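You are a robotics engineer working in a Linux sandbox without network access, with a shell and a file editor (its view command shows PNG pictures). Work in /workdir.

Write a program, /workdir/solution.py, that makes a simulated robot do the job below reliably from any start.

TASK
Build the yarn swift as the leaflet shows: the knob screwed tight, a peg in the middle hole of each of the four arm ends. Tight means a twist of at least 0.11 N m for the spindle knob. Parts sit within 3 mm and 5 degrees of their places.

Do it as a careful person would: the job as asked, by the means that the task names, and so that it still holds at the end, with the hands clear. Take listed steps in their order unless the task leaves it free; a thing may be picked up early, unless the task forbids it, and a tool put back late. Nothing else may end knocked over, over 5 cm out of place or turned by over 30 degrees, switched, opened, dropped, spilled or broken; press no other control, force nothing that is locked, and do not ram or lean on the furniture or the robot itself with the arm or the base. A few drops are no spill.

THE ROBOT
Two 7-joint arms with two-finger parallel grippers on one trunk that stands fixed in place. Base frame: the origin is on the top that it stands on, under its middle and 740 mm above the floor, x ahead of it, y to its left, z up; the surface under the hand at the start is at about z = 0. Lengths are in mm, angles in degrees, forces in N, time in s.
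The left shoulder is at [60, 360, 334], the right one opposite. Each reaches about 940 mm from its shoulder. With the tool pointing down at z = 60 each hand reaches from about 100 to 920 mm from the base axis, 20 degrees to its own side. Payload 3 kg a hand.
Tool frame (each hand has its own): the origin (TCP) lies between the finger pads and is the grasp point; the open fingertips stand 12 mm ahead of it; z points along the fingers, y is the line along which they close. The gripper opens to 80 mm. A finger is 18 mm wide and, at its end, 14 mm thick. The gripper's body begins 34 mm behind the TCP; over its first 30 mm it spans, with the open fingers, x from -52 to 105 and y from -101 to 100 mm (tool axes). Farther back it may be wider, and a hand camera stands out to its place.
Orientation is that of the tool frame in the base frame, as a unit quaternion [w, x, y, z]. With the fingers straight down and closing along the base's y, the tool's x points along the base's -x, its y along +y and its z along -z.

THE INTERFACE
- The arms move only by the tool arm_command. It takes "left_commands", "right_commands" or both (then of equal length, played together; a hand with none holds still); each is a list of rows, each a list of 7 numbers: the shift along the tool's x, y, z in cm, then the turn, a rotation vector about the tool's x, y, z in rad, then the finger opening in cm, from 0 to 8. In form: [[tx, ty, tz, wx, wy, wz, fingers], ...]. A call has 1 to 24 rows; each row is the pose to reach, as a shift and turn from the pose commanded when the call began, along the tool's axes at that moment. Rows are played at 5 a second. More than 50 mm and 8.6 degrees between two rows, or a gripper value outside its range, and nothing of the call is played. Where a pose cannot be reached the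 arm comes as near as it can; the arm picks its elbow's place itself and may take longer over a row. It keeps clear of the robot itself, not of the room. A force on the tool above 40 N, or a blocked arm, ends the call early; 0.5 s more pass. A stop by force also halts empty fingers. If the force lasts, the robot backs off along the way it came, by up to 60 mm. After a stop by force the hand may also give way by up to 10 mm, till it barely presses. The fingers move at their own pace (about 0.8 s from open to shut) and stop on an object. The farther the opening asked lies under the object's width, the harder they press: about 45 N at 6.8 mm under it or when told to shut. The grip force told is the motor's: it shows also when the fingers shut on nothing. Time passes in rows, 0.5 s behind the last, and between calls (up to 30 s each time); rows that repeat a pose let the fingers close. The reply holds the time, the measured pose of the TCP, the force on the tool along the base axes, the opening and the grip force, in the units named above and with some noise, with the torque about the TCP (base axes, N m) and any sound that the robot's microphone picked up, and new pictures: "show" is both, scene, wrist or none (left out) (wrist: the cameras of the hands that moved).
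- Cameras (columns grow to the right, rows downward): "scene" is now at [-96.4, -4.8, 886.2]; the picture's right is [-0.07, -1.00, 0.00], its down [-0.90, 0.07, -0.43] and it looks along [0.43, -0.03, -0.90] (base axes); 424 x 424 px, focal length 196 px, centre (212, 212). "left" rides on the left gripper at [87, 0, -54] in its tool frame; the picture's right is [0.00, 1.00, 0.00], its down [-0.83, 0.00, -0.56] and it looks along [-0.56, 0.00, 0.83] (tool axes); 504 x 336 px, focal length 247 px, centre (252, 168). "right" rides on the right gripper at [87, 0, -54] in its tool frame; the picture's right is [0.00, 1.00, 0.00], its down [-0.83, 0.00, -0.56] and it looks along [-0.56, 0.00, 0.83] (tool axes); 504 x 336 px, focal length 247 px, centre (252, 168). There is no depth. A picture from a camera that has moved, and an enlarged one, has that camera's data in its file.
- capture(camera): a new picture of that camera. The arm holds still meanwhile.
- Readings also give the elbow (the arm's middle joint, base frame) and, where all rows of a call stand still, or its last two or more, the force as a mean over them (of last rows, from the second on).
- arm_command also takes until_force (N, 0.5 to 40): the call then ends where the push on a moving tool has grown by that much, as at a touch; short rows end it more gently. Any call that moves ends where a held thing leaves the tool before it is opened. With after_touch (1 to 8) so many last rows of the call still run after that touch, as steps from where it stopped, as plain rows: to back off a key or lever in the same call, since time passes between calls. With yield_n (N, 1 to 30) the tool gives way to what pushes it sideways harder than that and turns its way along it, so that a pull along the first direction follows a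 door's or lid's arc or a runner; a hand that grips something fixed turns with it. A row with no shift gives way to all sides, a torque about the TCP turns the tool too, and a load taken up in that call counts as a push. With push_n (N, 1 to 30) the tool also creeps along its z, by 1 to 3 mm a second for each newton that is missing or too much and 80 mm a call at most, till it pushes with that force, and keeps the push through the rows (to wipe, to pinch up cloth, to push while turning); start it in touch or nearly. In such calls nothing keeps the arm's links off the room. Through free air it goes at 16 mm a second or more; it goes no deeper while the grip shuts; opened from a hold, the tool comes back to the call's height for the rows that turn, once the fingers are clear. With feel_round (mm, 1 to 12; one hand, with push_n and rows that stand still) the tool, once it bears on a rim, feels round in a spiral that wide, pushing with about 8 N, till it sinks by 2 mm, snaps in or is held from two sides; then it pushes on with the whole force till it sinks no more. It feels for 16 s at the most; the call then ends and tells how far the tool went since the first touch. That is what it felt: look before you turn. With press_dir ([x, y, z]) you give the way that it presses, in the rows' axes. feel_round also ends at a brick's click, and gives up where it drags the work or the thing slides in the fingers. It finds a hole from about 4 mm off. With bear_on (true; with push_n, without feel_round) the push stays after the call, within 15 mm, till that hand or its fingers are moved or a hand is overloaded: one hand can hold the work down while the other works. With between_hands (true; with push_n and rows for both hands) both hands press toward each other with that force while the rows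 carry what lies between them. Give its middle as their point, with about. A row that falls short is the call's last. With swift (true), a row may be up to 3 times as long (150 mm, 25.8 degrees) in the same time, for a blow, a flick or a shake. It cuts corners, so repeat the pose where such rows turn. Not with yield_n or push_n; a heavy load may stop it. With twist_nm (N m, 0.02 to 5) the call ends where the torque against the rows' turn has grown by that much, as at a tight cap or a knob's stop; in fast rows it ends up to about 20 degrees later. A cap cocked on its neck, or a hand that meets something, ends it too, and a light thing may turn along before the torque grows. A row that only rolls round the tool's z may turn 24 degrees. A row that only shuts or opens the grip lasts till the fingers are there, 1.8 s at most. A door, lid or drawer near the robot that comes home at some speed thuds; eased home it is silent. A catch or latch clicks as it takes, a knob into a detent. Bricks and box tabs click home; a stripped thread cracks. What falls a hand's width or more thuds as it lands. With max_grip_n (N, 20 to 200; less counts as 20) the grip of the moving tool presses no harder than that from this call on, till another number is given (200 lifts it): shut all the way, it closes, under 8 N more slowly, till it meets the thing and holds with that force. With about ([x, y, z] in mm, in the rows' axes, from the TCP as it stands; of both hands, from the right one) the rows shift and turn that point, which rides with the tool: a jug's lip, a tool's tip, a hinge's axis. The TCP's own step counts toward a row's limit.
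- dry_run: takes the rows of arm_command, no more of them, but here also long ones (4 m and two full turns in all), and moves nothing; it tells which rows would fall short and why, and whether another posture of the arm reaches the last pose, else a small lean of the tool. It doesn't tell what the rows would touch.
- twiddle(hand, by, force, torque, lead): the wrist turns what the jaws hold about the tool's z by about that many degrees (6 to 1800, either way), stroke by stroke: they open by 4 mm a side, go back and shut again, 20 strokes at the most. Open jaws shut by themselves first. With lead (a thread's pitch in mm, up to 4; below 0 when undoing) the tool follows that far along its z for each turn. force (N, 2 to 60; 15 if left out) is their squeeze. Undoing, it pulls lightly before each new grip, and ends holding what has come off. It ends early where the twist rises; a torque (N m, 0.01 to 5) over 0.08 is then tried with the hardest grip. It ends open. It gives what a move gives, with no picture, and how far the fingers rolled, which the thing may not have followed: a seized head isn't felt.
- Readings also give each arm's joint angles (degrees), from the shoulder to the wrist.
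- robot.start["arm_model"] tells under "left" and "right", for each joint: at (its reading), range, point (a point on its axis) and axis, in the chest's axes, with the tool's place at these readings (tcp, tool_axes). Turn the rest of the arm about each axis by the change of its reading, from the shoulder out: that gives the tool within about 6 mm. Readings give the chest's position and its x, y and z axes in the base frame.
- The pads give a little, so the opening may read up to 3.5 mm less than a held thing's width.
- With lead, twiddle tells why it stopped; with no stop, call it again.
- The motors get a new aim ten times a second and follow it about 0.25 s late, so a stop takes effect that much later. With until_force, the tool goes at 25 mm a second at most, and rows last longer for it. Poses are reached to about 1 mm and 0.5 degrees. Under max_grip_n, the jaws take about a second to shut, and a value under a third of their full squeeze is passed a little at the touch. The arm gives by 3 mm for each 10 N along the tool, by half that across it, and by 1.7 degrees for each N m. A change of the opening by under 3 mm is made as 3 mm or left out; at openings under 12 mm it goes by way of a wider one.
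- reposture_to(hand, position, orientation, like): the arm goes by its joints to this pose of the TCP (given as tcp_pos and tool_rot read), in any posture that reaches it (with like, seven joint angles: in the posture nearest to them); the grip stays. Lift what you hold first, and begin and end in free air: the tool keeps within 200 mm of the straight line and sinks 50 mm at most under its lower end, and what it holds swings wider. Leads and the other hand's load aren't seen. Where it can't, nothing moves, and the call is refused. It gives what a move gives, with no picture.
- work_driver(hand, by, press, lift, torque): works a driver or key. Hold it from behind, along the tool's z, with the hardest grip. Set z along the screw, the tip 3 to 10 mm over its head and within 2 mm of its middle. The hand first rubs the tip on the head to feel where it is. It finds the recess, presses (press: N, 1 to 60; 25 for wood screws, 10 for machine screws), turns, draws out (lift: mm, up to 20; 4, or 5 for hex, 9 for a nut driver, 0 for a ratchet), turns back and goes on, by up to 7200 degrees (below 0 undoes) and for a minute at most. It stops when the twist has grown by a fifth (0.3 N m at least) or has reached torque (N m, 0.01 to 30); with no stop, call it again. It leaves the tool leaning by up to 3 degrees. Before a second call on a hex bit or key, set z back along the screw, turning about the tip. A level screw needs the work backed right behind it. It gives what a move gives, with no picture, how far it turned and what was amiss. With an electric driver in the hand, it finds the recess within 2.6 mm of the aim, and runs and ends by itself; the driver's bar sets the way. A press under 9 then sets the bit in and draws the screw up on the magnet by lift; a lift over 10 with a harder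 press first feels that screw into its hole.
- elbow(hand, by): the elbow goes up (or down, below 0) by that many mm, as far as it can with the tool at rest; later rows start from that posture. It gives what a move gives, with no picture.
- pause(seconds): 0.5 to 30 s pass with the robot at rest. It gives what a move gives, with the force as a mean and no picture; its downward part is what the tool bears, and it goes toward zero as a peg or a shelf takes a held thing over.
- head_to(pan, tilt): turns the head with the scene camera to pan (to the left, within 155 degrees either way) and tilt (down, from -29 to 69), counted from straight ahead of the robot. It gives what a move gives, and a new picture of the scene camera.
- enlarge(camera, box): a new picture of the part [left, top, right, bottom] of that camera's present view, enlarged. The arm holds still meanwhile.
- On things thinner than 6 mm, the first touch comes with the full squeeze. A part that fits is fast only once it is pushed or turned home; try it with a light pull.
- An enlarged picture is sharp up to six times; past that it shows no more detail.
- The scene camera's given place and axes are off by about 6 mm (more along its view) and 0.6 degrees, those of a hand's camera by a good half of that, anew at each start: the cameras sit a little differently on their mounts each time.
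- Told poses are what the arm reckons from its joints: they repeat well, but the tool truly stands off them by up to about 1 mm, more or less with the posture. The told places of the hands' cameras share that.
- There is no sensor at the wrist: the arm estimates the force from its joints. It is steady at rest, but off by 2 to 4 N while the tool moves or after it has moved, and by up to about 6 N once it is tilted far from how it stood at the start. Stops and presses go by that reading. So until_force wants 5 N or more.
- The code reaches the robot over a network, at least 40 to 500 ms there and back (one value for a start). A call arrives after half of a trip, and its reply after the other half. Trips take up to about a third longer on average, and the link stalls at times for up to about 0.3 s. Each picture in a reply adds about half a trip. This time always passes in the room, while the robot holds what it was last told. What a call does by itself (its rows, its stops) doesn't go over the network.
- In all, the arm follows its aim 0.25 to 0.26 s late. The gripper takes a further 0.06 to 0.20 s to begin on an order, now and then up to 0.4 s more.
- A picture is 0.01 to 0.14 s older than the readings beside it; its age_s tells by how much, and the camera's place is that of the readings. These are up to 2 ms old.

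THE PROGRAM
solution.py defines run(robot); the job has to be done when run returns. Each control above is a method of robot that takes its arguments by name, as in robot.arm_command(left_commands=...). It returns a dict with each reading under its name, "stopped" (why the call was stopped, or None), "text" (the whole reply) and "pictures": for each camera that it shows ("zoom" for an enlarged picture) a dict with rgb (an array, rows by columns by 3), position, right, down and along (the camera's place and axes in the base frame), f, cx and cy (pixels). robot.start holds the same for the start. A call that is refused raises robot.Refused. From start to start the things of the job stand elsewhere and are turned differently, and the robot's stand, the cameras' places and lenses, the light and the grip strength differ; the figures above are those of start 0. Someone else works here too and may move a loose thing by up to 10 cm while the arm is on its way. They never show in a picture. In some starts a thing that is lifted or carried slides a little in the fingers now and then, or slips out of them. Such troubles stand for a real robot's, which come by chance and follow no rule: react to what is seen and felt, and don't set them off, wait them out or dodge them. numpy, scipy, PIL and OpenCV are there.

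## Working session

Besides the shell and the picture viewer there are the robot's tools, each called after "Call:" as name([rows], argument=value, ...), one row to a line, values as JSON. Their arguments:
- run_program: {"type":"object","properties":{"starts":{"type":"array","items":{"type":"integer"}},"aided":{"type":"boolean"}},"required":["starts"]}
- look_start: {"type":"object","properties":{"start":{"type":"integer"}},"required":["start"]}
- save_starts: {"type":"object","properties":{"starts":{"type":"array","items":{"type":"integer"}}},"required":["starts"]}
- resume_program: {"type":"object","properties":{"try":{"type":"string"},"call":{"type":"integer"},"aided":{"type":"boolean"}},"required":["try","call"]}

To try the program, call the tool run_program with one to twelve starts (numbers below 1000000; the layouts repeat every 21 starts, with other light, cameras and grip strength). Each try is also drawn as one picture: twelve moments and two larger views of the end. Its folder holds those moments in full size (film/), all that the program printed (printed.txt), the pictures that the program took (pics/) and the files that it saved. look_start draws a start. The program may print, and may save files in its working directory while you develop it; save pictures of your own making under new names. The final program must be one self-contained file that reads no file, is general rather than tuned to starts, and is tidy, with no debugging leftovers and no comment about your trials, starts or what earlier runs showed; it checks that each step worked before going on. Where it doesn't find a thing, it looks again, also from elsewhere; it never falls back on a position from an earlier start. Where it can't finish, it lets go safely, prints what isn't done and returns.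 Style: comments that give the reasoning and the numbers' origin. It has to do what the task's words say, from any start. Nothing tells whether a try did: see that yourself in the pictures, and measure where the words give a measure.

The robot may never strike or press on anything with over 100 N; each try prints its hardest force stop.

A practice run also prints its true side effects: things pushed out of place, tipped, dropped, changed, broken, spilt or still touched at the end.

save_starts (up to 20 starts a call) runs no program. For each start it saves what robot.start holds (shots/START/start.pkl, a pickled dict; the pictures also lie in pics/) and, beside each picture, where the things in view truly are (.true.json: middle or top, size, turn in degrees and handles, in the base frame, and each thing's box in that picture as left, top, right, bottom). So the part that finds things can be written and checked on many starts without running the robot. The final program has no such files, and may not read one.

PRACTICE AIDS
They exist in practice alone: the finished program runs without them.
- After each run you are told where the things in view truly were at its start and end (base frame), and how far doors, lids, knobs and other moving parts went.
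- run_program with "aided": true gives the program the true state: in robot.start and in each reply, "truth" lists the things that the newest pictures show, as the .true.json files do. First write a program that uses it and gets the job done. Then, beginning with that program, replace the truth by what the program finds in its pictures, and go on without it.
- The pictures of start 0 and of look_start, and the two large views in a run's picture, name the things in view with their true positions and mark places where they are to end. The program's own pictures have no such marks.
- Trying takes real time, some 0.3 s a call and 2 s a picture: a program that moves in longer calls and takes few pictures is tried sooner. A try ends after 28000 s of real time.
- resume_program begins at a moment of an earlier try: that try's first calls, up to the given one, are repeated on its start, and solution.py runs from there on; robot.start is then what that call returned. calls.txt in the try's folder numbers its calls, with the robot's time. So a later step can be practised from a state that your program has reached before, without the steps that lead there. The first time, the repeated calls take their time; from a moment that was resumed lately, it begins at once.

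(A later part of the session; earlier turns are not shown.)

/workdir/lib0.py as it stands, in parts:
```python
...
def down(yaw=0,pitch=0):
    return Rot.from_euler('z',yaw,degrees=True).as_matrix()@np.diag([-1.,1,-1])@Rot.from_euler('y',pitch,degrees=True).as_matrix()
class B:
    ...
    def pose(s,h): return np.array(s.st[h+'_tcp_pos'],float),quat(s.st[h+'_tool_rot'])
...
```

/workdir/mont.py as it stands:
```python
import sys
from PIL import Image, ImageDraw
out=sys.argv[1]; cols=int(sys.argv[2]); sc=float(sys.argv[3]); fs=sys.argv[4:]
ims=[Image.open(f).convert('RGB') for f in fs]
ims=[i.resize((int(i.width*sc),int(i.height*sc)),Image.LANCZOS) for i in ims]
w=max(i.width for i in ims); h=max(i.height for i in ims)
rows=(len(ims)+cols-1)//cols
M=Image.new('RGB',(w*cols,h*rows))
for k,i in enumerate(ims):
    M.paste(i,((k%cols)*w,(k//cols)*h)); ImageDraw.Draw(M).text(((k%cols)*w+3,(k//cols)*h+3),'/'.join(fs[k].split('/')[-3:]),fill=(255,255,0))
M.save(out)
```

```bash
cd /workdir; grep -v -E "^(clock|left_|right_)" runs/007_start0/printed.txt | cut -c1-230 | head -90;  python3 mont.py pics/a.png 4 0.8 $(ls runs/007_start0/pics/*{left,right}.png | sort | tail -n +3)
```

```text
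left [450 400 320] -> [449.5, 399.4, 319.7] [-0.5, -26.9, -5.1, 147.7, -2.5, 59.0, -3.8] [0.6, 0.3, 1.6] 79.9 None
right [ 410. -263.  200.] -> [409.4, -263.0, 200.2] [18.5, -8.7, 10.2, 150.4, -33.9, 61.8, -39.1] [2.1, 1.0, -2.2] 58.1 None
right [ 410. -263.   63.] -> [411.3, -263.0, 62.1] [17.2, 14.8, 8.2, 147.8, -49.8, 47.4, -20.2] [-0.2, 0.7, -2.3] 58.1 None
right [ 410. -263.   33.] -> [409.1, -263.1, 33.7] [17.7, 19.9, 7.1, 146.3, -53.6, 45.3, -16.4] [-0.2, 0.1, -2.9] 58.1 None
right [ 410. -263.   33.] -> [410.7, -262.9, 33.4] [17.5, 20.2, 7.2, 145.8, -52.6, 45.5, -17.2] [0.3, 0.6, -3.3] 58.1 None
right [ 410. -263.   33.] -> [409.6, -262.7, 32.6] [17.7, 20.2, 7.1, 146.0, -53.3, 45.3, -16.3] [-0.1, 0.8, -3.1] 58.1 None
grip 33.6 44.7 [409.6, -262.7, 32.6] [0.0, 1.0, -2.9]
right [ 410. -263.  190.] -> [409.4, -263.4, 189.6] [17.4, -7.3, 11.1, 150.7, -34.8, 60.3, -37.8] [1.6, 0.9, -2.6] 33.6 None
right [567. -20. 190.] -> [568.4, -19.7, 189.9] [21.2, 40.4, 9.7, 79.9, 11.0, 91.6, 27.8] [0.1, -0.6, -2.3] 33.6 None
right [567. -20. 136.] -> [566.6, -20.6, 136.6] [21.4, 44.2, 9.4, 81.5, 10.7, 86.5, 26.4] [0.7, -0.5, -1.7] 33.6 None
right [567. -20. 136.] -> [566.7, -19.8, 135.9] [21.4, 44.4, 9.4, 81.3, 10.6, 86.6, 26.5] [0.3, 0.0, -2.1] 33.6 None
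right [567. -20. 136.] -> [566.8, -19.8, 135.6] [21.5, 44.4, 9.4, 81.2, 10.4, 86.6, 26.2] [0.5, -0.4, -2.3] 33.6 None
right [567. -20.  32.] -> [566.9, -19.7, 116.3] [21.6, 46.2, 9.3, 81.2, 10.2, 85.0, 25.9] [0.5, -0.2, -0.8] 33.6 stopped in row 6 (right hand): the force on the tool changed by as much as was asked; the commanded pose now lies on 
rig
grip 48.7 0.0 [566.9, -19.7, 116.3] [0.0, -0.2, 0.1]
right [566.9 -19.7 200. ] -> [567.4, -20.6, 199.9] [20.8, 39.8, 10.0, 79.4, 11.2, 93.1, 27.9] [0.6, 0.5, -0.3] 48.7 None
right [ 450 -350  250] -> [449.5, -350.1, 250.4] [5.1, -21.0, -3.9, 154.0, -1.3, 46.8, 2.2] [-0.8, -0.1, -0.5] 48.7 None
   T cross foot [514.0, -19.0, 22.0] -1.0 180
   T swift foot with spindle [514.0, -19.0, 67.0] 90.0 0
right [ 515. -230.  200.] -> [516.7, -230.3, 198.9] [11.0, 14.7, 2.4, 117.6, 6.2, 77.5, 10.7] [0.9, -0.9, -0.2] 55.7 None
right [ 515. -230.   83.] -> [514.6, -230.4, 82.7] [11.1, 26.6, 2.6, 119.8, 6.4, 63.1, 9.4] [0.7, -1.8, 0.2] 55.7 None
right [ 515. -230.   53.] -> [514.8, -229.8, 53.6] [11.1, 30.4, 2.6, 119.1, 6.4, 60.0, 9.1] [-0.5, -0.8, -1.1] 55.7 None
right [ 515. -230.   53.] -> [515.3, -229.9, 52.3] [11.1, 30.5, 2.6, 119.1, 6.4, 59.8, 9.1] [-0.3, -0.7, -0.5] 55.7 None
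right [ 515. -230.   53.] -> [514.3, -230.0, 52.9] [11.2, 30.2, 2.6, 119.5, 6.2, 59.4, 9.0] [0.4, -0.7, -1.1] 55.7 None
grip 31.0 45.3 [514.3, -229.6, 53.4] [0.6, -0.6, -0.9]
right [ 515. -230.  190.] -> [515.2, -229.9, 190.1] [10.7, 15.0, 2.8, 118.6, 6.2, 75.6, 10.3] [1.1, -1.0, -1.0] 31.0 None
right [515. -20. 190.] -> [515.8, -19.8, 189.1] [22.2, 28.5, 10.9, 99.1, 11.0, 79.0, 28.4] [0.7, -1.1, -1.0] 31.0 None
right [515. -20. 167.] -> [514.7, -20.3, 168.2] [22.4, 29.7, 10.8, 100.7, 10.9, 75.8, 28.0] [1.1, -0.5, -0.1] 31.0 None
right [515. -20. 167.] -> [515.1, -20.4, 166.1] [22.4, 29.9, 10.8, 100.6, 10.8, 75.7, 28.0] [0.8, -0.8, -0.3] 31.0 None
right [515. -20. 167.] -> [515.0, -20.3, 167.4] [22.4, 29.8, 10.8, 100.6, 10.8, 75.8, 28.0] [1.0, -0.9, -0.5] 31.0 None
right [515. -20.  74.] -> [515.2, -20.1, 163.7] [22.4, 30.1, 10.8, 100.6, 10.8, 75.4, 27.9] [0.6, -0.5, -1.2] 31.0 stopped in row 3 (right hand): the force on the tool changed by as much as was asked; the commanded pose now lies o
rig
grip 47.0 0.0 [515.2, -20.1, 163.7] [0.7, -0.5, -0.9]
right [515.2 -20.1 200. ] -> [514.6, -20.2, 200.7] [22.2, 27.2, 11.0, 99.3, 10.8, 79.8, 28.3] [0.9, -0.1, -1.2] 47.0 None
right [ 450 -350  250] -> [449.4, -349.5, 250.3] [5.6, -20.9, -4.1, 153.8, -2.0, 47.1, 3.3] [-0.1, 1.0, -0.7] 47.0 None
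   T cross foot [514.0, -19.0, 22.0] -1.0 180
   T swift spacer [514.0, -18.0, 53.0] 92.0 0
   T swift foot with spindle [514.0, -19.0, 67.0] 90.0 0
right [ 515. -310.  200.] -> [515.7, -309.1, 200.0] [7.8, 12.6, -2.6, 120.3, 3.1, 77.4, 3.4] [0.0, -0.5, 0.0] 61.9 None
right [ 515. -310.   57.] -> [515.0, -310.7, 56.6] [7.3, 28.5, -2.0, 121.9, 4.3, 59.8, 2.4] [1.2, 1.0, 0.1] 61.9 None
right [ 515. -310.   27.] -> [516.3, -309.5, 27.5] [7.3, 32.3, -1.8, 121.1, 4.3, 56.2, 2.1] [1.8, 0.4, -0.7] 61.9 None
right [ 515. -310.   27.] -> [513.9, -310.5, 26.5] [7.2, 32.4, -1.8, 121.2, 4.3, 56.5, 1.9] [1.2, 0.0, -1.0] 61.9 None
right [ 515. -310.   27.] -> [515.3, -309.4, 27.7] [7.2, 32.4, -1.8, 120.9, 4.6, 56.7, 2.3] [1.2, -0.4, -1.2] 61.9 None
grip 36.7 44.7 [515.2, -309.3, 27.6] [1.0, -0.5, -1.3]
right [ 515. -310.  190.] -> [514.7, -310.2, 190.2] [7.3, 13.0, -2.1, 121.5, 3.0, 75.3, 3.4] [1.5, 0.8, -0.9] 36.7 None
right [515. -20. 190.] -> [515.7, -20.1, 188.4] [22.9, 28.2, 10.0, 99.6, 11.4, 78.5, 28.1] [1.1, -1.6, -2.4] 36.7 None
right [515. -20. 141.] -> [515.5, -20.1, 142.1] [23.3, 32.1, 9.8, 100.8, 11.0, 73.4, 27.3] [1.0, 0.1, -0.5] 36.7 None
right [515. -20. 141.] -> [514.1, -20.0, 140.2] [23.3, 32.2, 9.9, 101.0, 11.0, 73.1, 27.3] [0.9, -0.1, -0.6] 36.7 None
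right [515. -20. 141.] -> [515.2, -20.1, 141.4] [23.3, 32.2, 9.8, 100.8, 11.0, 73.3, 27.3] [0.6, 0.1, -0.7] 36.7 None
right [515. -20.  88.] -> [515.5, -19.6, 122.6] [23.4, 34.1, 9.8, 100.7, 10.9, 71.6, 27.0] [-0.7, -0.2, 0.2] 36.7 stopped in row 6 (right hand): the force on the tool changed by as much as was asked; the commanded pose now lies on
grip 52.8 0.1 [515.5, -19.6, 122.5] [-0.2, 0.1, -0.9]
right [515.5 -19.6 200. ] -> [514.5, -20.3, 200.3] [22.8, 27.0, 10.3, 99.7, 11.1, 79.3, 28.1] [0.8, 0.3, -0.8] 52.8 None
right [ 450 -350  250] -> [449.3, -349.6, 250.2] [6.2, -20.8, -4.8, 153.7, -2.2, 47.3, 3.3] [1.3, 0.7, -0.2] 52.8 None
   T cross foot [514.0, -19.0, 22.0] -1.0 180
   T swift spacer [514.0, -19.0, 53.0] 92.0 0
   T nylon washer [514.0, -19.0, 77.0] 90.0 0
   T nylon washer [407.0, -56.0, 15.0] -30.0 0
   T swift foot with spindle [514.0, -19.0, 67.0] 90.0 0
right [ 620. -214.  200.] -> [620.7, -214.0, 200.7] [18.1, 22.2, 5.8, 109.0, -36.2, 68.7, -46.6] [0.3, -0.2, -1.0] 52.8 None
right [ 620. -214.   59.] -> [620.0, -214.0, 57.6] [18.8, 37.4, 3.8, 107.6, -41.1, 57.2, -38.1] [0.4, 0.5, -2.1] 52.8 None
right [ 620. -214.   29.] -> [619.4, -214.0, 30.0] [18.9, 40.9, 3.4, 106.3, -41.7, 55.6, -37.1] [0.1, 1.2, -3.2] 52.8 None
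right [ 620. -214.   29.] -> [619.8, -214.0, 29.0] [19.1, 40.9, 3.2, 106.6, -42.4, 54.8, -36.7] [0.0, 0.9, -3.6] 52.8 None
grip 27.6 44.8 [619.8, -213.9, 29.0] [-0.1, 0.8, -3.4]
right [ 620. -214.  190.] -> [620.0, -214.0, 189.7] [18.0, 23.3, 5.9, 109.0, -36.2, 68.0, -46.4] [-0.5, 0.3, -3.5] 27.6 None
right [485.3   9.7 190. ] -> [486.1, 10.9, 190.5] [31.5, 17.6, 18.8, 119.6, -48.2, 58.2, -53.2] [1.1, 0.2, -2.8] 27.6 None
right [485.3   9.7 143. ] -> [485.8, 9.9, 143.4] [32.1, 22.6, 17.5, 119.9, -52.5, 54.7, -48.8] [0.7, 0.5, -2.4] 27.6 None
right [485.3   9.7 143. ] -> [485.6, 8.7, 142.7] [32.4, 22.7, 17.3, 120.0, -53.0, 55.1, -48.4] [0.8, 0.5, -2.5] 27.6 None
right [485.3   9.7 143. ] -> [484.9, 9.5, 143.6] [32.2, 22.6, 17.6, 119.8, -52.3, 55.2, -49.1] [1.1, -0.3, -2.9] 27.6 None
right [485.3   9.7  98. ] -> [485.4, 10.3, 123.6] [32.8, 25.1, 16.8, 119.4, -54.5, 54.0, -46.6] [0.8, -0.1, -0.1] 27.6 stopped in row 6 (right hand): the force on the tool changed by as much as was asked; the commanded pose now li
ri
grip 42.7 0.0 [485.4, 10.3, 123.5] [1.0, -0.5, -0.5]
right [485.4  10.3 200. ] -> [485.3, 9.5, 200.9] [31.0, 16.1, 19.2, 120.1, -47.1, 58.4, -54.4] [1.7, 1.3, -1.2] 42.7 None
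right [ 450 -350  250] -> [450.5, -350.2, 250.6] [6.0, -20.9, -4.7, 153.7, -2.2, 46.9, 3.1] [0.8, 0.7, -0.9] 42.7 None
   T cross foot [514.0, -19.0, 22.0] -1.0 180
   T swift arm [514.0, -19.0, 90.0] 135.0 0
   T nylon washer [515.0, -19.0, 77.0] 90.0 0
   T swift arm [620.0, 216.0, 20.0] 90.0 180
   T nylon washer [407.0, -56.0, 15.0] -30.0 0
   T swift foot with spindle [514.0, -19.0, 67.0] 90.0 0
left [620. 174. 200.] -> [619.9, 173.8, 199.6] [17.7, 25.4, 10.5, 104.1, -35.9, 72.8, -44.4] [0.5, 0.2, 3.7] 52.1 None
left [620. 174.  59.] -> [620.4, 174.2, 59.1] [19.0, 39.6, 7.8, 103.4, -41.5, 61.1, -36.1] [1.3, 1.1, 1.6] 52.1 None
left [620. 174.  29.] -> [620.3, 173.2, 29.6] [19.3, 43.5, 7.3, 101.5, -41.9, 59.8, -34.8] [1.0, -0.7, 3.4] 52.1 None
left [620. 174.  29.] -> [619.8, 174.7, 29.2] [19.2, 43.3, 7.2, 102.0, -42.2, 59.4, -35.0] [1.6, -1.2, 2.4] 52.1 None
left [620. 174.  29.] -> [619.7, 173.6, 28.9] [19.3, 43.5, 7.3, 101.7, -41.9, 59.7, -34.8] [1.1, -0.4, 1.6] 52.1 None
grip 27.6 44.8 [619.5, 173.5, 28.8] [0.7, -0.1, 1.3]
left [620. 174. 190.] -> [619.2, 175.3, 189.4] [17.7, 25.7, 10.1, 105.1, -36.1, 71.0, -43.8] [0.7, 0.5, 1.6] 27.6 None
left [485.3 -49.7 190. ] -> [485.2, -49.6, 189.7] [31.9, 22.5, 22.1, 113.0, -48.9, 62.3, -52.3] [0.0, -0.1, 2.2] 27.6 None
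left [485.3 -49.7 134. ] -> [485.6, -49.6, 134.5] [33.1, 28.5, 20.3, 112.5, -53.1, 59.2, -47.5] [-0.3, -1.4, 5.9] 27.6 None
left [485.3 -49.7 134. ] -> [485.7, -49.5, 133.8] [33.1, 28.6, 20.3, 112.5, -53.1, 59.3, -47.5] [1.3, -0.4, 3.9] 27.6 None
left [485.3 -49.7 134. ] -> [484.9, -49.2, 134.0] [33.2, 28.5, 20.3, 112.7, -53.1, 59.2, -47.0] [1.4, 0.7, -0.2] 27.6 None
```

View /workdir/pics/a.png

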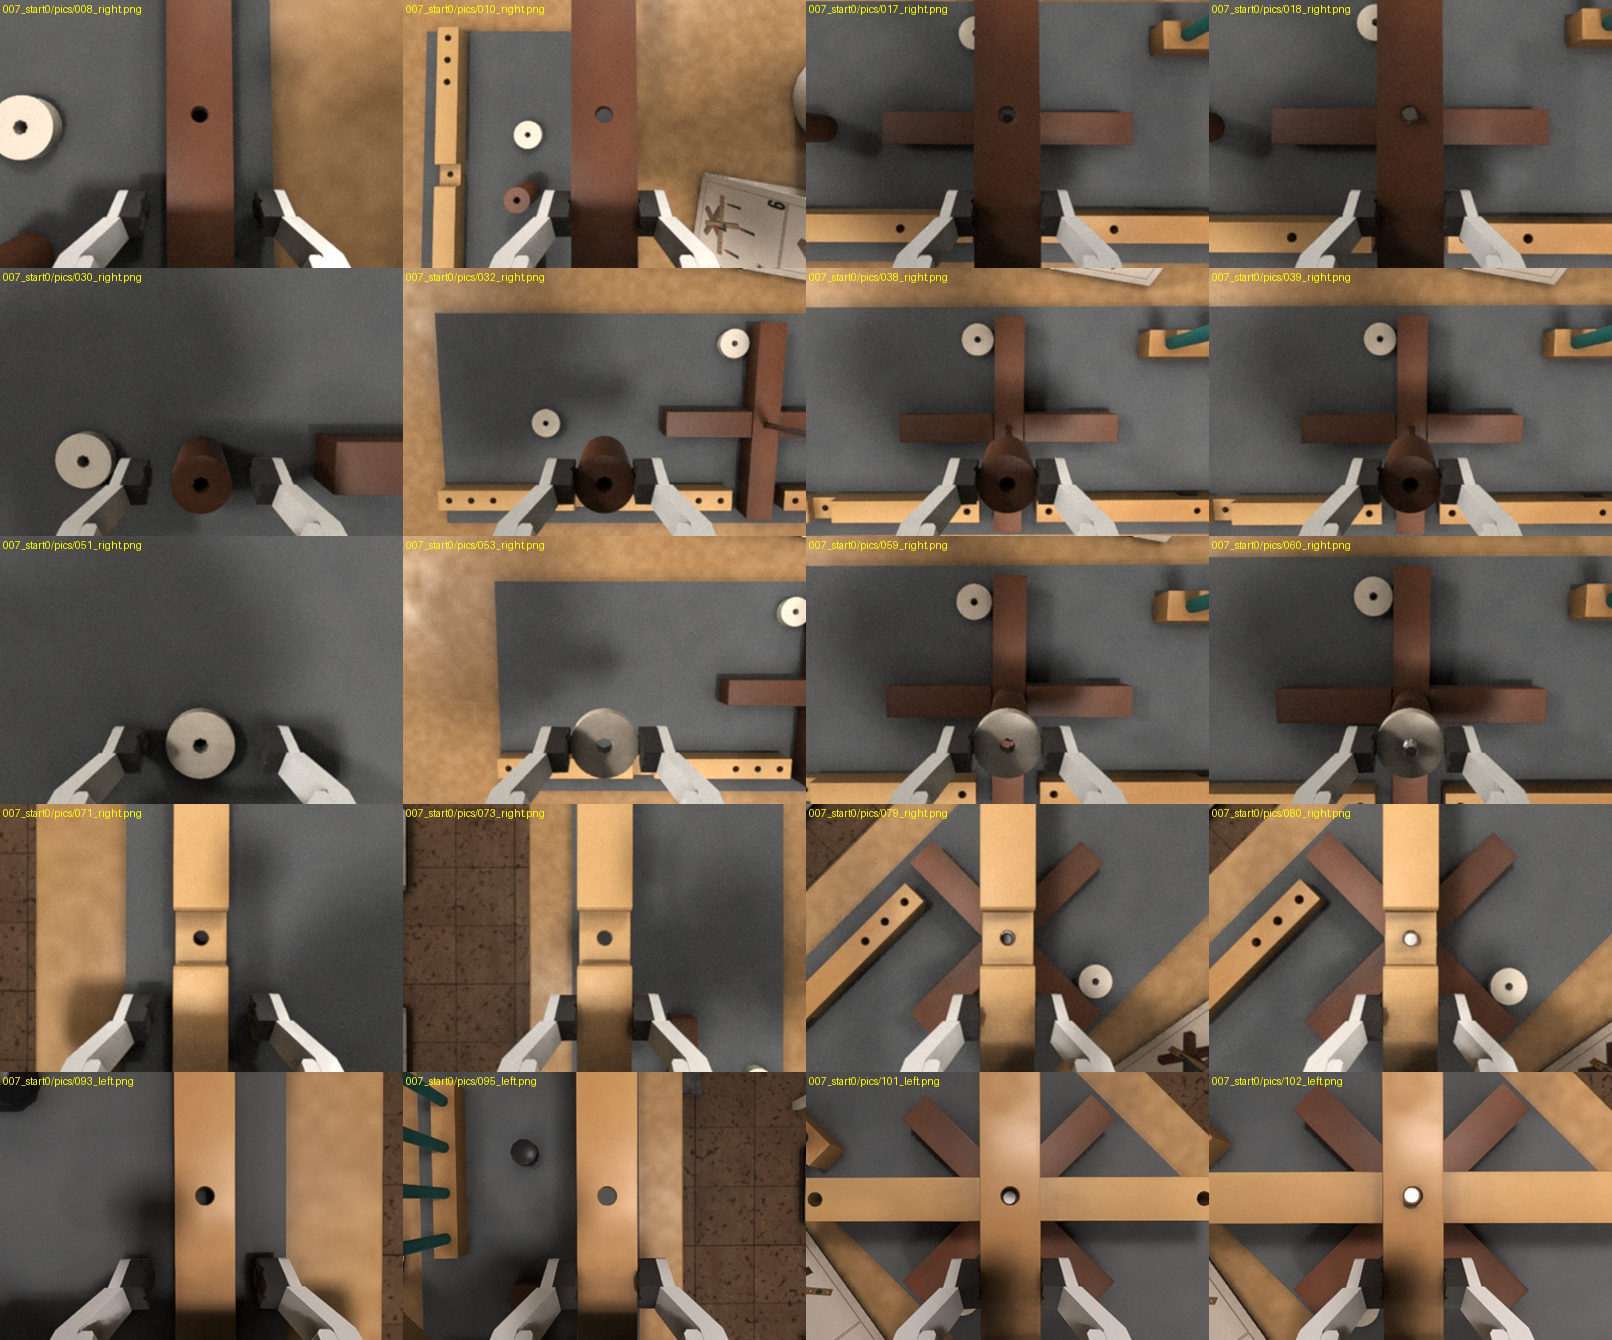

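```bash
cd /workdir; cat lib0.py > solution.py; cat >> solution.py <<'E'
def run(robot):
    b=B(robot)
    h='right'
    cp,cR=b.pose(h)
    def go(p,R,step=40,hold=0,lab='',**k):
        nonlocal cp,cR
        p=np.array(p,float)
        d=cR.T@(p-cp); w=Rot.from_matrix(cR.T@R).as_rotvec()
        n=max(1,int(np.ceil(max(np.linalg.norm(d)/step,np.degrees(np.linalg.norm(w))/8))))
        rows=[[*map(float,d*min(i,n)/n/10),*map(float,w*min(i,n)/n),8] for i in range(1,n+1+hold)]
        b.st=robot.arm_command(right_commands=rows,**k)
        cp,cR=p,R
        q,Q=b.pose(h)
        print(lab,p,np.round(q-p,1),np.round(np.degrees(Rot.from_matrix(Q@R.T).as_rotvec()),1),b.st[h+'_contact_force'],b.st['clock'],(b.st['stopped'] or '')[:30])
        if b.st['stopped']: cp=q
    R=down(0,34)
    go([560,-20,200],R)
    for i in range(3): go([560,-20,200],R,lab='still')
    for i in range(3):
        r=robot.pause(seconds=1); print('pause',np.round(r[h+'_tcp_pos']-cp,1),r[h+'_contact_force'])
    for i in range(6): go([560+.3*i,-20,200],R,lab='tiny')
    for i in range(6): go([560,-20+1.5*i,200],R,lab='small',hold=3)
    for i in range(6): go([560,-20,200+(i%2)*20],R,lab='z20',hold=3)
    for i in range(6): go([560,-20,200+(i%2)*20],R,lab='z20slow',step=2)
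    for uf in (4,5,6,8):
      for step in (1,2,5):
        go([560,-20,240],R)
        go([560,-20,240-min(20*step,60)],R,step=step,until_force=uf,lab=f'uf{uf} step{step}')
E
```

```text
(no output)
```

Call:
run_program(starts=[0,5])

```text
start 0: the program ran to its end; ended at 103 s after 55 calls; force stops 0; side effects: none; picture: runs/008_start0/film.png
truly, at the start (base frame, mm): cross foot middle [410.0, -315.0, 22.0], turned 90.0 degrees; swift spacer middle [515.0, -230.0, 31.0], turned 90.0 degrees; swift arm middle [620.0, -256.0, 20.0], turned 90.0 degrees; nylon washer middle [515.0, -310.0, 15.0], turned 90.0 degrees; swift arm middle [620.0, 216.0, 20.0], turned 90.0 degrees; nylon washer middle [407.0, -56.0, 15.0], turned -30.0 degrees; yarn peg middle [415.0, 170.0, 66.0], turned 90.0 degrees; yarn peg middle [415.0, 228.0, 66.0], turned 90.0 degrees; yarn peg middle [415.0, 286.0, 66.0], turned 90.0 degrees; yarn peg middle [415.0, 344.0, 66.0], turned 90.0 degrees; spindle knob middle [515.0, 280.0, 22.0], turned 90.0 degrees; swift foot with spindle middle [515.0, -20.0, 67.0], turned 90.0 degrees; grey project board middle [515.0, -20.0, 16.0], turned 90.0 degrees; yarn swift leaflet middle [208.0, -31.0, 133.0], turned 80.0 degrees
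truly, at the end (base frame, mm): cross foot middle [410.0, -315.0, 22.0], turned 90.0 degrees; swift spacer middle [515.0, -230.0, 31.0], turned 90.0 degrees; swift arm middle [620.0, -256.0, 20.0], turned 90.0 degrees; nylon washer middle [515.0, -310.0, 15.0], turned 90.0 degrees; swift arm middle [620.0, 216.0, 20.0], turned 90.0 degrees; nylon washer middle [407.0, -56.0, 15.0], turned -30.0 degrees; yarn peg middle [415.0, 170.0, 66.0], turned 90.0 degrees; yarn peg middle [415.0, 228.0, 66.0], turned 90.0 degrees; yarn peg middle [415.0, 286.0, 66.0], turned 90.0 degrees; yarn peg middle [415.0, 344.0, 66.0], turned 90.0 degrees; spindle knob middle [515.0, 280.0, 22.0], turned 90.0 degrees; swift foot with spindle middle [515.0, -20.0, 67.0], turned 90.0 degrees; grey project board middle [515.0, -20.0, 16.0], turned 90.0 degrees; yarn swift leaflet middle [208.0, -31.0, 133.0], turned 80.0 degrees
0.4, 0.0] 28.2 
z20 [560. -20. 220.] [-0.3 -0.1  0.2] [-0.1 -0.2 -0.1] [0.7, 0.9, 0.6] 29.6 
z20slow [560. -20. 200.] [0.1 0.  0.2] [-0.1  0.1  0. ] [0.7, 0.0, -0.2] 32.1 
z20slow [560. -20. 220.] [0.  0.  0.8] [-0.1 -0.1 -0.1] [0.4, 0.2, -1.2] 34.7 
z20slow [560. -20. 200.] [-0.3  0.   0.5] [-0.1 -0.  -0.1] [0.1, -0.9, 0.1] 37.2 
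z20slow [560. -20. 220.] [0.1 0.3 0.4] [-0.  -0.1 -0.1] [-0.3, -0.6, -1.4] 39.8 
z20slow [560. -20. 200.] [-0.2  0.3  0.2] [-0.1 -0.  -0.1] [0.7, -0.5, 0.0] 42.4 
z20slow [560. -20. 220.] [-0.1  0.4  0. ] [-0.1 -0.1 -0.1] [-1.1, -0.5, -1.2] 44.9 
 [560. -20. 240.] [-0.4 -0.1  0.4] [-0.1 -0.1 -0.1] [-0.6, -0.6, -0.5] 45.7 
uf4 step1 [560. -20. 220.] [-0.2  0.   0.6] [-0.1 -0.1 -0.1] [-0.1, -0.1, -1.0] 50.2 
 [560. -20. 240.] [-0.5  0.   0.6] [-0.1 -0.1 -0.1] [1.0, 0.1, -1.3] 51.0 
uf4 step2 [560. -20. 200.] [-0.1  0.2 -0.1] [-0.1 -0.  -0.1] [1.6, -0.6, -0.3] 55.5 
 [560. -20. 240.] [-0.2  0.2  0.7] [-0.1 -0.2 -0.1] [0.0, -0.8, -1.0] 56.3 
uf4 step5 [560. -20. 180.] [-0.1 -0.2  0.5] [-0.1 -0.  -0.1] [0.1, -0.1, -1.4] 59.3 
 [560. -20. 240.] [-0.5 -0.1  0.5] [-0.1 -0.2 -0.1] [-0.1, -0.3, -0.9] 60.2 
uf5 step1 [560. -20. 220.] [-0.2  0.5 -0.2] [-0.1 -0.  -0.1] [0.8, 0.2, -1.1] 64.8 
 [560. -20. 240.] [-0.6  0.1  0.3] [-0.1 -0.1 -0.1] [1.2, -0.6, -1.8] 65.5 
uf5 step2 [560. -20. 200.] [ 0.5 -0.1  0.3] [-0.1  0.1 -0.1] [0.6, 0.7, -1.5] 70.1 
 [560. -20. 240.] [-0.5 -0.2  0.1] [-0.1 -0.2 -0.1] [0.4, 0.4, -1.4] 70.8 
uf5 step5 [560. -20. 180.] [-0.3  0.2  0.4] [-0.1 -0.  -0.1] [0.1, 0.2, -0.5] 73.8 
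 [560. -20. 240.] [-0.2  0.2  0. ] [-0.1 -0.1 -0.1] [0.6, -0.8, -0.4] 74.8 
uf6 step1 [560. -20. 220.] [-0.1 -0.2  0.4] [-0.1 -0.1 -0.1] [0.9, -1.7, 0.7] 79.3 
 [560. -20. 240.] [-0.4  0.1  1. ] [-0.1 -0.1 -0.1] [1.7, 0.0, -0.8] 80.1 
uf6 step2 [560. -20. 200.] [ 0.2 -0.4 -0.1] [-0.1 -0.  -0.1] [0.4, 0.8, -0.4] 84.7 
 [560. -20. 240.] [-0.3  0.4  0.8] [-0.1 -0.2 -0.1] [0.2, -0.2, -1.0] 85.4 
uf6 step5 [560. -20. 180.] [-0.3  0.   0.5] [-0.1 -0.  -0.1] [0.2, -0.9, 0.7] 88.4 
 [560. -20. 240.] [-0.2 -0.2  0.3] [-0.1 -0.2 -0.1] [0.0, -0.1, -0.4] 89.4 
uf8 step1 [560. -20. 220.] [-0.1  0.3  0.1] [-0.1 -0.2 -0.1] [0.7, -0.5, 0.3] 93.9 
 [560. -20. 240.] [-0.1 -0.1  0. ] [-0.1 -0.2 -0.1] [0.2, -0.7, -0.2] 94.7 
uf8 step2 [560. -20. 200.] [-0.1  0.2  0.2] [-0.1 -0.   0. ] [1.2, 0.0, 1.3] 99.2 
 [560. -20. 240.] [0.  0.4 0.4] [-0.1 -0.2 -0.1] [1.0, -0.3, 0.1] 100.0 
uf8 step5 [560. -20. 180.] [ 0.2 -0.4  0.3] [-0.1 -0.  -0.1] [-0.4, 0.2, 0.7] 103.0

start 5: the program ran to its end; ended at 117 s after 55 calls; force stops 0; side effects: none; picture: runs/008_start5/film.png
truly, at the start (base frame, mm): cross foot middle [410.0, -315.0, 22.0], turned 90.0 degrees; swift spacer middle [515.0, -230.0, 31.0], turned 90.0 degrees; swift arm middle [645.0, -274.0, 20.0], turned 80.0 degrees; nylon washer middle [515.0, -310.0, 15.0], turned 90.0 degrees; swift arm middle [620.0, 216.0, 20.0], turned 90.0 degrees; nylon washer middle [319.0, -105.0, 4.0], turned -86.0 degrees; yarn peg middle [415.0, 170.0, 66.0], turned 90.0 degrees; yarn peg middle [415.0, 228.0, 66.0], turned 90.0 degrees; yarn peg middle [415.0, 286.0, 66.0], turned 90.0 degrees; yarn peg middle [415.0, 344.0, 66.0], turned 90.0 degrees; spindle knob middle [515.0, 280.0, 22.0], turned 90.0 degrees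; swift foot with spindle middle [515.0, -20.0, 67.0], turned 90.0 degrees; grey project board middle [515.0, -20.0, 16.0], turned 90.0 degrees
truly, at the end (base frame, mm): cross foot middle [410.0, -315.0, 22.0], turned 90.0 degrees; swift spacer middle [515.0, -230.0, 31.0], turned 90.0 degrees; swift arm middle [645.0, -274.0, 20.0], turned 80.0 degrees; nylon washer middle [515.0, -310.0, 15.0], turned 90.0 degrees; swift arm middle [620.0, 216.0, 20.0], turned 90.0 degrees; nylon washer middle [319.0, -105.0, 4.0], turned -86.0 degrees; yarn peg middle [415.0, 170.0, 66.0], turned 90.0 degrees; yarn peg middle [415.0, 228.0, 66.0], turned 90.0 degrees; yarn peg middle [415.0, 286.0, 66.0], turned 90.0 degrees; yarn peg middle [415.0, 344.0, 66.0], turned 90.0 degrees; spindle knob middle [515.0, 280.0, 22.0], turned 90.0 degrees; swift foot with spindle middle [515.0, -20.0, 67.0], turned 90.0 degrees; grey project board middle [515.0, -20.0, 16.0], turned 90.0 degrees; yarn swift leaflet middle [164.0, -28.0, 133.0], turned 88.0 degrees
560. -20. 200.] [-0.2 -0.3  0.1] [0.  0.1 0.1] [-0.8, 0.7, 1.3] 35.1 
z20 [560. -20. 220.] [0.1 0.  0.2] [0.  0.1 0.1] [-0.7, 1.5, 1.4] 36.7 
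z20slow [560. -20. 200.] [-0.2 -0.4  0.3] [0.  0.1 0.1] [-0.4, -0.4, 0.5] 39.6 
z20slow [560. -20. 220.] [ 0.2 -0.4  0.1] [0.  0.1 0.1] [-2.2, 1.0, 0.9] 42.4 
z20slow [560. -20. 200.] [0. 0. 0.] [0.  0.1 0.1] [-2.5, 1.2, 0.4] 45.2 
z20slow [560. -20. 220.] [ 0.  -0.4  0.9] [0.  0.1 0.1] [-1.6, 1.3, 1.4] 48.1 
z20slow [560. -20. 200.] [ 0.1 -0.2  0. ] [0.  0.1 0.1] [-1.7, 3.2, 2.1] 50.9 
z20slow [560. -20. 220.] [0.2 0.1 0.2] [0.  0.1 0.1] [-2.6, 0.4, 1.0] 53.8 
 [560. -20. 240.] [-0.3 -0.2  0.9] [0.  0.1 0.1] [-2.1, 1.1, 0.7] 54.8 
uf4 step1 [560. -20. 220.] [ 0.  -0.2  0. ] [0.  0.1 0.1] [-1.8, 1.0, 2.1] 59.6 
 [560. -20. 240.] [ 0.2 -0.2  0.9] [0.  0.1 0.1] [-0.6, 3.1, 0.3] 60.7 
uf4 step2 [560. -20. 200.] [-0.1  0.  23.8] [0.  0.1 0.1] [-0.5, 2.8, 2.0] 63.6 stopped in row 10 (right hand)
 [560. -20. 240.] [0.1 0.  0.1] [0.  0.1 0.1] [-1.7, -1.0, 2.3] 64.6 
uf4 step5 [560. -20. 180.] [ 0.1 -0.1  6. ] [0.  0.1 0.1] [-1.3, 1.9, 2.1] 68.0 stopped in row 12 (right hand)
 [560. -20. 240.] [-0.2 -0.2  0.2] [ 0. -0.  0.] [-0.2, 1.4, 0.5] 69.2 
uf5 step1 [560. -20. 220.] [0.1 0.1 0.1] [0.  0.1 0.1] [-1.1, 1.4, 1.5] 74.1 
 [560. -20. 240.] [-0.4 -0.2 -0.1] [0.  0.1 0.1] [-0.7, 0.9, 0.9] 75.1 
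uf5 step2 [560. -20. 200.] [-0.2 -0.1 -0.3] [0.  0.1 0.1] [-1.3, 0.7, 3.2] 79.9 
 [560. -20. 240.] [ 0.  -0.1  0.5] [ 0. -0.  0.] [-1.1, 1.0, 2.6] 80.9 
uf5 step5 [560. -20. 180.] [0.1 0.  0.4] [0.  0.1 0.1] [-0.9, 1.6, 2.1] 84.2 
 [560. -20. 240.] [-0.5 -0.2  0.6] [ 0. -0.  0.] [-3.4, 1.5, 2.2] 85.4 
uf6 step1 [560. -20. 220.] [ 0.2 -0.1 -0.1] [0.  0.1 0.1] [-0.7, -0.7, 0.7] 90.2 
 [560. -20. 240.] [-0.7 -0.3 -0.1] [0.  0.1 0.1] [-1.8, 0.0, 0.7] 91.3 
uf6 step2 [560. -20. 200.] [-0.4 -0.4  0.8] [0.  0.1 0.1] [-0.8, 1.3, 1.8] 96.1 
 [560. -20. 240.] [-0.4 -0.5  0.7] [ 0. -0.  0.] [-1.1, 0.9, 1.3] 97.1 
uf6 step5 [560. -20. 180.] [0.3 0.2 0. ] [0.  0.1 0.1] [-0.2, 0.0, 1.7] 100.3 
 [560. -20. 240.] [-0.4 -0.1  0.1] [ 0. -0.  0.] [-1.5, 1.2, 1.0] 101.6 
uf8 step1 [560. -20. 220.] [ 0.  -0.1  0.3] [0.  0.1 0.1] [-1.7, -0.5, 1.0] 106.5 
 [560. -20. 240.] [-0.1 -0.4  0.8] [0.  0.1 0.1] [-1.3, -0.4, 1.6] 107.5 
uf8 step2 [560. -20. 200.] [-0.1 -0.1 -0.5] [0.  0.1 0.1] [-1.8, 1.6, 1.2] 112.3 
 [560. -20. 240.] [0.3 0.  1.1] [0.  0.1 0. ] [-1.5, 0.4, 1.0] 113.4 
uf8 step5 [560. -20. 180.] [-0.2  0.   0.3] [0.  0.1 0.1] [-0.5, 0.1, 2.1] 116.6
```

```bash
cd /workdir; cat runs/008_start0/printed.txt;  cat runs/008_start5/printed.txt
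```

```text
 [560. -20. 200.] [-0.5  0.1  0. ] [-0.1 -0.   0. ] [0.3, -0.9, 0.5] 1.8 
still [560. -20. 200.] [-0.6 -0.3 -0.3] [-0.1 -0.2 -0.1] [0.2, -0.9, -0.4] 2.5 
still [560. -20. 200.] [-0.6 -0.4 -0.3] [-0.1 -0.2 -0.1] [0.3, -1.0, -0.5] 3.3 
still [560. -20. 200.] [-0.6 -0.4 -0.3] [-0.1 -0.2 -0.1] [0.2, -0.9, -0.5] 4.0 
pause [-0.6 -0.4 -0.3] [0.2, -0.9, -0.5]
pause [-0.6 -0.4 -0.3] [0.2, -0.9, -0.6]
pause [-0.6 -0.4 -0.3] [0.2, -0.9, -0.4]
tiny [560. -20. 200.] [-0.6 -0.4 -0.3] [-0.1 -0.2 -0.1] [0.2, -0.7, -0.5] 9.5 
tiny [560.3 -20.  200. ] [-0.1 -0.4 -0.2] [-0.1 -0.2 -0.1] [0.2, -0.8, -0.7] 10.2 
tiny [560.6 -20.  200. ] [-0.4 -0.4  0. ] [-0.1 -0.2 -0.1] [0.1, -0.8, -0.6] 11.0 
tiny [560.9 -20.  200. ] [-0.7 -0.4  0. ] [-0.1 -0.2 -0.1] [0.0, -0.9, -0.7] 11.7 
tiny [561.2 -20.  200. ] [ 0.1 -0.6 -0.5] [-0.1 -0.2 -0.1] [-0.2, -0.5, -0.6] 12.5 
tiny [561.5 -20.  200. ] [-0.2 -0.6 -0.4] [-0.1 -0.2 -0.1] [-0.2, -0.5, -0.3] 13.2 
small [560. -20. 200.] [ 0.5 -0.4 -0.2] [-0.1 -0.2 -0.1] [0.5, -0.4, -0.6] 14.6 
small [560.  -18.5 200. ] [0.3 0.1 0.7] [-0.1 -0.2 -0.1] [0.9, -1.0, -0.8] 16.0 
small [560. -17. 200.] [ 0.1 -0.2  0.2] [-0.1 -0.2 -0.1] [0.5, -0.9, -0.7] 17.3 
small [560.  -15.5 200. ] [0.4 0.2 0.3] [-0.1 -0.2 -0.1] [0.4, -1.2, -1.1] 18.7 
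small [560. -14. 200.] [ 0.2  0.  -0.1] [-0.1 -0.2 -0.1] [0.4, -1.4, -0.7] 20.0 
small [560.  -12.5 200. ] [-0.3 -0.1  0.2] [-0.1 -0.2 -0.1] [0.7, -1.5, -0.9] 21.4 
z20 [560. -20. 200.] [ 0.2  0.6 -0.1] [-0.1 -0.2 -0.1] [0.3, -0.3, -1.5] 22.8 
z20 [560. -20. 220.] [-0.3  0.2  0. ] [-0.1 -0.2 -0.1] [-0.4, 0.2, -2.2] 24.1 
z20 [560. -20. 200.] [ 0.  -0.5  0.6] [-0.1 -0.2 -0.1] [-0.4, 0.2, -1.5] 25.5 
z20 [560. -20. 220.] [-0.2 -0.6  0.2] [-0.1 -0.2 -0.1] [0.9, 1.8, -1.5] 26.8 
z20 [560. -20. 200.] [-0.2 -0.1  0.4] [-0.1 -0.2 -0.1] [0.6, 0.4, 0.0] 28.2 
z20 [560. -20. 220.] [-0.3 -0.1  0.2] [-0.1 -0.2 -0.1] [0.7, 0.9, 0.6] 29.6 
z20slow [560. -20. 200.] [0.1 0.  0.2] [-0.1  0.1  0. ] [0.7, 0.0, -0.2] 32.1 
z20slow [560. -20. 220.] [0.  0.  0.8] [-0.1 -0.1 -0.1] [0.4, 0.2, -1.2] 34.7 
z20slow [560. -20. 200.] [-0.3  0.   0.5] [-0.1 -0.  -0.1] [0.1, -0.9, 0.1] 37.2 
z20slow [560. -20. 220.] [0.1 0.3 0.4] [-0.  -0.1 -0.1] [-0.3, -0.6, -1.4] 39.8 
z20slow [560. -20. 200.] [-0.2  0.3  0.2] [-0.1 -0.  -0.1] [0.7, -0.5, 0.0] 42.4 
z20slow [560. -20. 220.] [-0.1  0.4  0. ] [-0.1 -0.1 -0.1] [-1.1, -0.5, -1.2] 44.9 
 [560. -20. 240.] [-0.4 -0.1  0.4] [-0.1 -0.1 -0.1] [-0.6, -0.6, -0.5] 45.7 
uf4 step1 [560. -20. 220.] [-0.2  0.   0.6] [-0.1 -0.1 -0.1] [-0.1, -0.1, -1.0] 50.2 
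 [560. -20. 240.] [-0.5  0.   0.6] [-0.1 -0.1 -0.1] [1.0, 0.1, -1.3] 51.0 
uf4 step2 [560. -20. 200.] [-0.1  0.2 -0.1] [-0.1 -0.  -0.1] [1.6, -0.6, -0.3] 55.5 
 [560. -20. 240.] [-0.2  0.2  0.7] [-0.1 -0.2 -0.1] [0.0, -0.8, -1.0] 56.3 
uf4 step5 [560. -20. 180.] [-0.1 -0.2  0.5] [-0.1 -0.  -0.1] [0.1, -0.1, -1.4] 59.3 
 [560. -20. 240.] [-0.5 -0.1  0.5] [-0.1 -0.2 -0.1] [-0.1, -0.3, -0.9] 60.2 
uf5 step1 [560. -20. 220.] [-0.2  0.5 -0.2] [-0.1 -0.  -0.1] [0.8, 0.2, -1.1] 64.8 
 [560. -20. 240.] [-0.6  0.1  0.3] [-0.1 -0.1 -0.1] [1.2, -0.6, -1.8] 65.5 
uf5 step2 [560. -20. 200.] [ 0.5 -0.1  0.3] [-0.1  0.1 -0.1] [0.6, 0.7, -1.5] 70.1 
 [560. -20. 240.] [-0.5 -0.2  0.1] [-0.1 -0.2 -0.1] [0.4, 0.4, -1.4] 70.8 
uf5 step5 [560. -20. 180.] [-0.3  0.2  0.4] [-0.1 -0.  -0.1] [0.1, 0.2, -0.5] 73.8 
 [560. -20. 240.] [-0.2  0.2  0. ] [-0.1 -0.1 -0.1] [0.6, -0.8, -0.4] 74.8 
uf6 step1 [560. -20. 220.] [-0.1 -0.2  0.4] [-0.1 -0.1 -0.1] [0.9, -1.7, 0.7] 79.3 
 [560. -20. 240.] [-0.4  0.1  1. ] [-0.1 -0.1 -0.1] [1.7, 0.0, -0.8] 80.1 
uf6 step2 [560. -20. 200.] [ 0.2 -0.4 -0.1] [-0.1 -0.  -0.1] [0.4, 0.8, -0.4] 84.7 
 [560. -20. 240.] [-0.3  0.4  0.8] [-0.1 -0.2 -0.1] [0.2, -0.2, -1.0] 85.4 
uf6 step5 [560. -20. 180.] [-0.3  0.   0.5] [-0.1 -0.  -0.1] [0.2, -0.9, 0.7] 88.4 
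 [560. -20. 240.] [-0.2 -0.2  0.3] [-0.1 -0.2 -0.1] [0.0, -0.1, -0.4] 89.4 
uf8 step1 [560. -20. 220.] [-0.1  0.3  0.1] [-0.1 -0.2 -0.1] [0.7, -0.5, 0.3] 93.9 
 [560. -20. 240.] [-0.1 -0.1  0. ] [-0.1 -0.2 -0.1] [0.2, -0.7, -0.2] 94.7 
uf8 step2 [560. -20. 200.] [-0.1  0.2  0.2] [-0.1 -0.   0. ] [1.2, 0.0, 1.3] 99.2 
 [560. -20. 240.] [0.  0.4 0.4] [-0.1 -0.2 -0.1] [1.0, -0.3, 0.1] 100.0 
uf8 step5 [560. -20. 180.] [ 0.2 -0.4  0.3] [-0.1 -0.  -0.1] [-0.4, 0.2, 0.7] 103.0 
 [560. -20. 200.] [0.  0.1 0.1] [-0.1  0.2  0. ] [-1.0, 0.4, 2.8] 2.1 
still [560. -20. 200.] [-0.1  0.1  0.1] [0.  0.1 0.1] [-0.3, 0.8, 2.7] 3.1 
still [560. -20. 200.] [-0.1  0.1  0. ] [0.  0.1 0.1] [-0.1, 0.7, 2.6] 4.1 
still [560. -20. 200.] [-0.1  0.1  0. ] [0.  0.1 0.1] [-0.3, 0.7, 2.6] 5.2 
pause [-0.1  0.1  0. ] [-0.3, 0.6, 2.7]
pause [-0.1  0.1  0. ] [-0.3, 0.6, 2.5]
pause [-0.1  0.1  0. ] [-0.4, 0.6, 2.7]
tiny [560. -20. 200.] [-0.1  0.1  0. ] [0.  0.1 0.1] [-0.3, 0.6, 2.5] 11.8 
tiny [560.3 -20.  200. ] [-0.4  0.1  0. ] [0.  0.1 0.1] [-0.3, 0.6, 2.6] 12.8 
tiny [560.6 -20.  200. ] [0.3 0.1 0.2] [0.  0.1 0.1] [-0.4, 1.1, 1.4] 13.9 
tiny [560.9 -20.  200. ] [-0.1  0.1  0.2] [0.  0.1 0.1] [-0.3, 1.3, 1.4] 14.9 
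tiny [561.2 -20.  200. ] [-0.4  0.1  0.2] [0.  0.1 0.1] [-0.4, 1.4, 1.3] 15.9 
tiny [561.5 -20.  200. ] [-0.7  0.1  0.2] [0.  0.1 0.1] [-0.5, 1.3, 1.3] 16.9 
small [560. -20. 200.] [0.1 0.  0.1] [0.  0.1 0.1] [-0.8, 1.1, 1.3] 18.6 
small [560.  -18.5 200. ] [-0.1 -0.4 -0.1] [0.  0.1 0.1] [0.1, 0.1, 1.7] 20.2 
small [560. -17. 200.] [-0.2  0.2 -0.2] [0.  0.1 0.1] [-1.6, -0.2, 2.7] 21.9 
small [560.  -15.5 200. ] [ 0.1 -0.3  0. ] [0.  0.1 0.1] [-3.1, 0.3, 0.8] 23.6 
small [560. -14. 200.] [ 0.1  0.2 -0.2] [0.  0.1 0.1] [-0.9, 2.3, 2.4] 25.3 
small [560.  -12.5 200. ] [ 0.  -0.4 -0.2] [0.  0.1 0.1] [0.4, 0.9, 2.1] 26.9 
z20 [560. -20. 200.] [ 0.  -0.2  0.1] [0.  0.1 0.1] [-1.5, 1.8, -0.1] 28.6 
z20 [560. -20. 220.] [-0.2 -0.2  0.3] [0.  0.1 0.1] [-2.5, 0.8, 1.3] 30.2 
z20 [560. -20. 200.] [-0.2 -0.1  0.3] [0.  0.1 0.1] [0.4, 2.1, 1.4] 31.8 
z20 [560. -20. 220.] [-0.3 -0.3  0.2] [0.  0.1 0.1] [-2.3, -0.2, 0.7] 33.4 
z20 [560. -20. 200.] [-0.2 -0.3  0.1] [0.  0.1 0.1] [-0.8, 0.7, 1.3] 35.1 
z20 [560. -20. 220.] [0.1 0.  0.2] [0.  0.1 0.1] [-0.7, 1.5, 1.4] 36.7 
z20slow [560. -20. 200.] [-0.2 -0.4  0.3] [0.  0.1 0.1] [-0.4, -0.4, 0.5] 39.6 
z20slow [560. -20. 220.] [ 0.2 -0.4  0.1] [0.  0.1 0.1] [-2.2, 1.0, 0.9] 42.4 
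z20slow [560. -20. 200.] [0. 0. 0.] [0.  0.1 0.1] [-2.5, 1.2, 0.4] 45.2 
z20slow [560. -20. 220.] [ 0.  -0.4  0.9] [0.  0.1 0.1] [-1.6, 1.3, 1.4] 48.1 
z20slow [560. -20. 200.] [ 0.1 -0.2  0. ] [0.  0.1 0.1] [-1.7, 3.2, 2.1] 50.9 
z20slow [560. -20. 220.] [0.2 0.1 0.2] [0.  0.1 0.1] [-2.6, 0.4, 1.0] 53.8 
 [560. -20. 240.] [-0.3 -0.2  0.9] [0.  0.1 0.1] [-2.1, 1.1, 0.7] 54.8 
uf4 step1 [560. -20. 220.] [ 0.  -0.2  0. ] [0.  0.1 0.1] [-1.8, 1.0, 2.1] 59.6 
 [560. -20. 240.] [ 0.2 -0.2  0.9] [0.  0.1 0.1] [-0.6, 3.1, 0.3] 60.7 
uf4 step2 [560. -20. 200.] [-0.1  0.  23.8] [0.  0.1 0.1] [-0.5, 2.8, 2.0] 63.6 stopped in row 10 (right hand)
 [560. -20. 240.] [0.1 0.  0.1] [0.  0.1 0.1] [-1.7, -1.0, 2.3] 64.6 
uf4 step5 [560. -20. 180.] [ 0.1 -0.1  6. ] [0.  0.1 0.1] [-1.3, 1.9, 2.1] 68.0 stopped in row 12 (right hand)
 [560. -20. 240.] [-0.2 -0.2  0.2] [ 0. -0.  0.] [-0.2, 1.4, 0.5] 69.2 
uf5 step1 [560. -20. 220.] [0.1 0.1 0.1] [0.  0.1 0.1] [-1.1, 1.4, 1.5] 74.1 
 [560. -20. 240.] [-0.4 -0.2 -0.1] [0.  0.1 0.1] [-0.7, 0.9, 0.9] 75.1 
uf5 step2 [560. -20. 200.] [-0.2 -0.1 -0.3] [0.  0.1 0.1] [-1.3, 0.7, 3.2] 79.9 
 [560. -20. 240.] [ 0.  -0.1  0.5] [ 0. -0.  0.] [-1.1, 1.0, 2.6] 80.9 
uf5 step5 [560. -20. 180.] [0.1 0.  0.4] [0.  0.1 0.1] [-0.9, 1.6, 2.1] 84.2 
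 [560. -20. 240.] [-0.5 -0.2  0.6] [ 0. -0.  0.] [-3.4, 1.5, 2.2] 85.4 
uf6 step1 [560. -20. 220.] [ 0.2 -0.1 -0.1] [0.  0.1 0.1] [-0.7, -0.7, 0.7] 90.2 
 [560. -20. 240.] [-0.7 -0.3 -0.1] [0.  0.1 0.1] [-1.8, 0.0, 0.7] 91.3 
uf6 step2 [560. -20. 200.] [-0.4 -0.4  0.8] [0.  0.1 0.1] [-0.8, 1.3, 1.8] 96.1 
 [560. -20. 240.] [-0.4 -0.5  0.7] [ 0. -0.  0.] [-1.1, 0.9, 1.3] 97.1 
uf6 step5 [560. -20. 180.] [0.3 0.2 0. ] [0.  0.1 0.1] [-0.2, 0.0, 1.7] 100.3 
 [560. -20. 240.] [-0.4 -0.1  0.1] [ 0. -0.  0.] [-1.5, 1.2, 1.0] 101.6 
uf8 step1 [560. -20. 220.] [ 0.  -0.1  0.3] [0.  0.1 0.1] [-1.7, -0.5, 1.0] 106.5 
 [560. -20. 240.] [-0.1 -0.4  0.8] [0.  0.1 0.1] [-1.3, -0.4, 1.6] 107.5 
uf8 step2 [560. -20. 200.] [-0.1 -0.1 -0.5] [0.  0.1 0.1] [-1.8, 1.6, 1.2] 112.3 
 [560. -20. 240.] [0.3 0.  1.1] [0.  0.1 0. ] [-1.5, 0.4, 1.0] 113.4 
uf8 step5 [560. -20. 180.] [-0.2  0.   0.3] [0.  0.1 0.1] [-0.5, 0.1, 2.1] 116.6 
```

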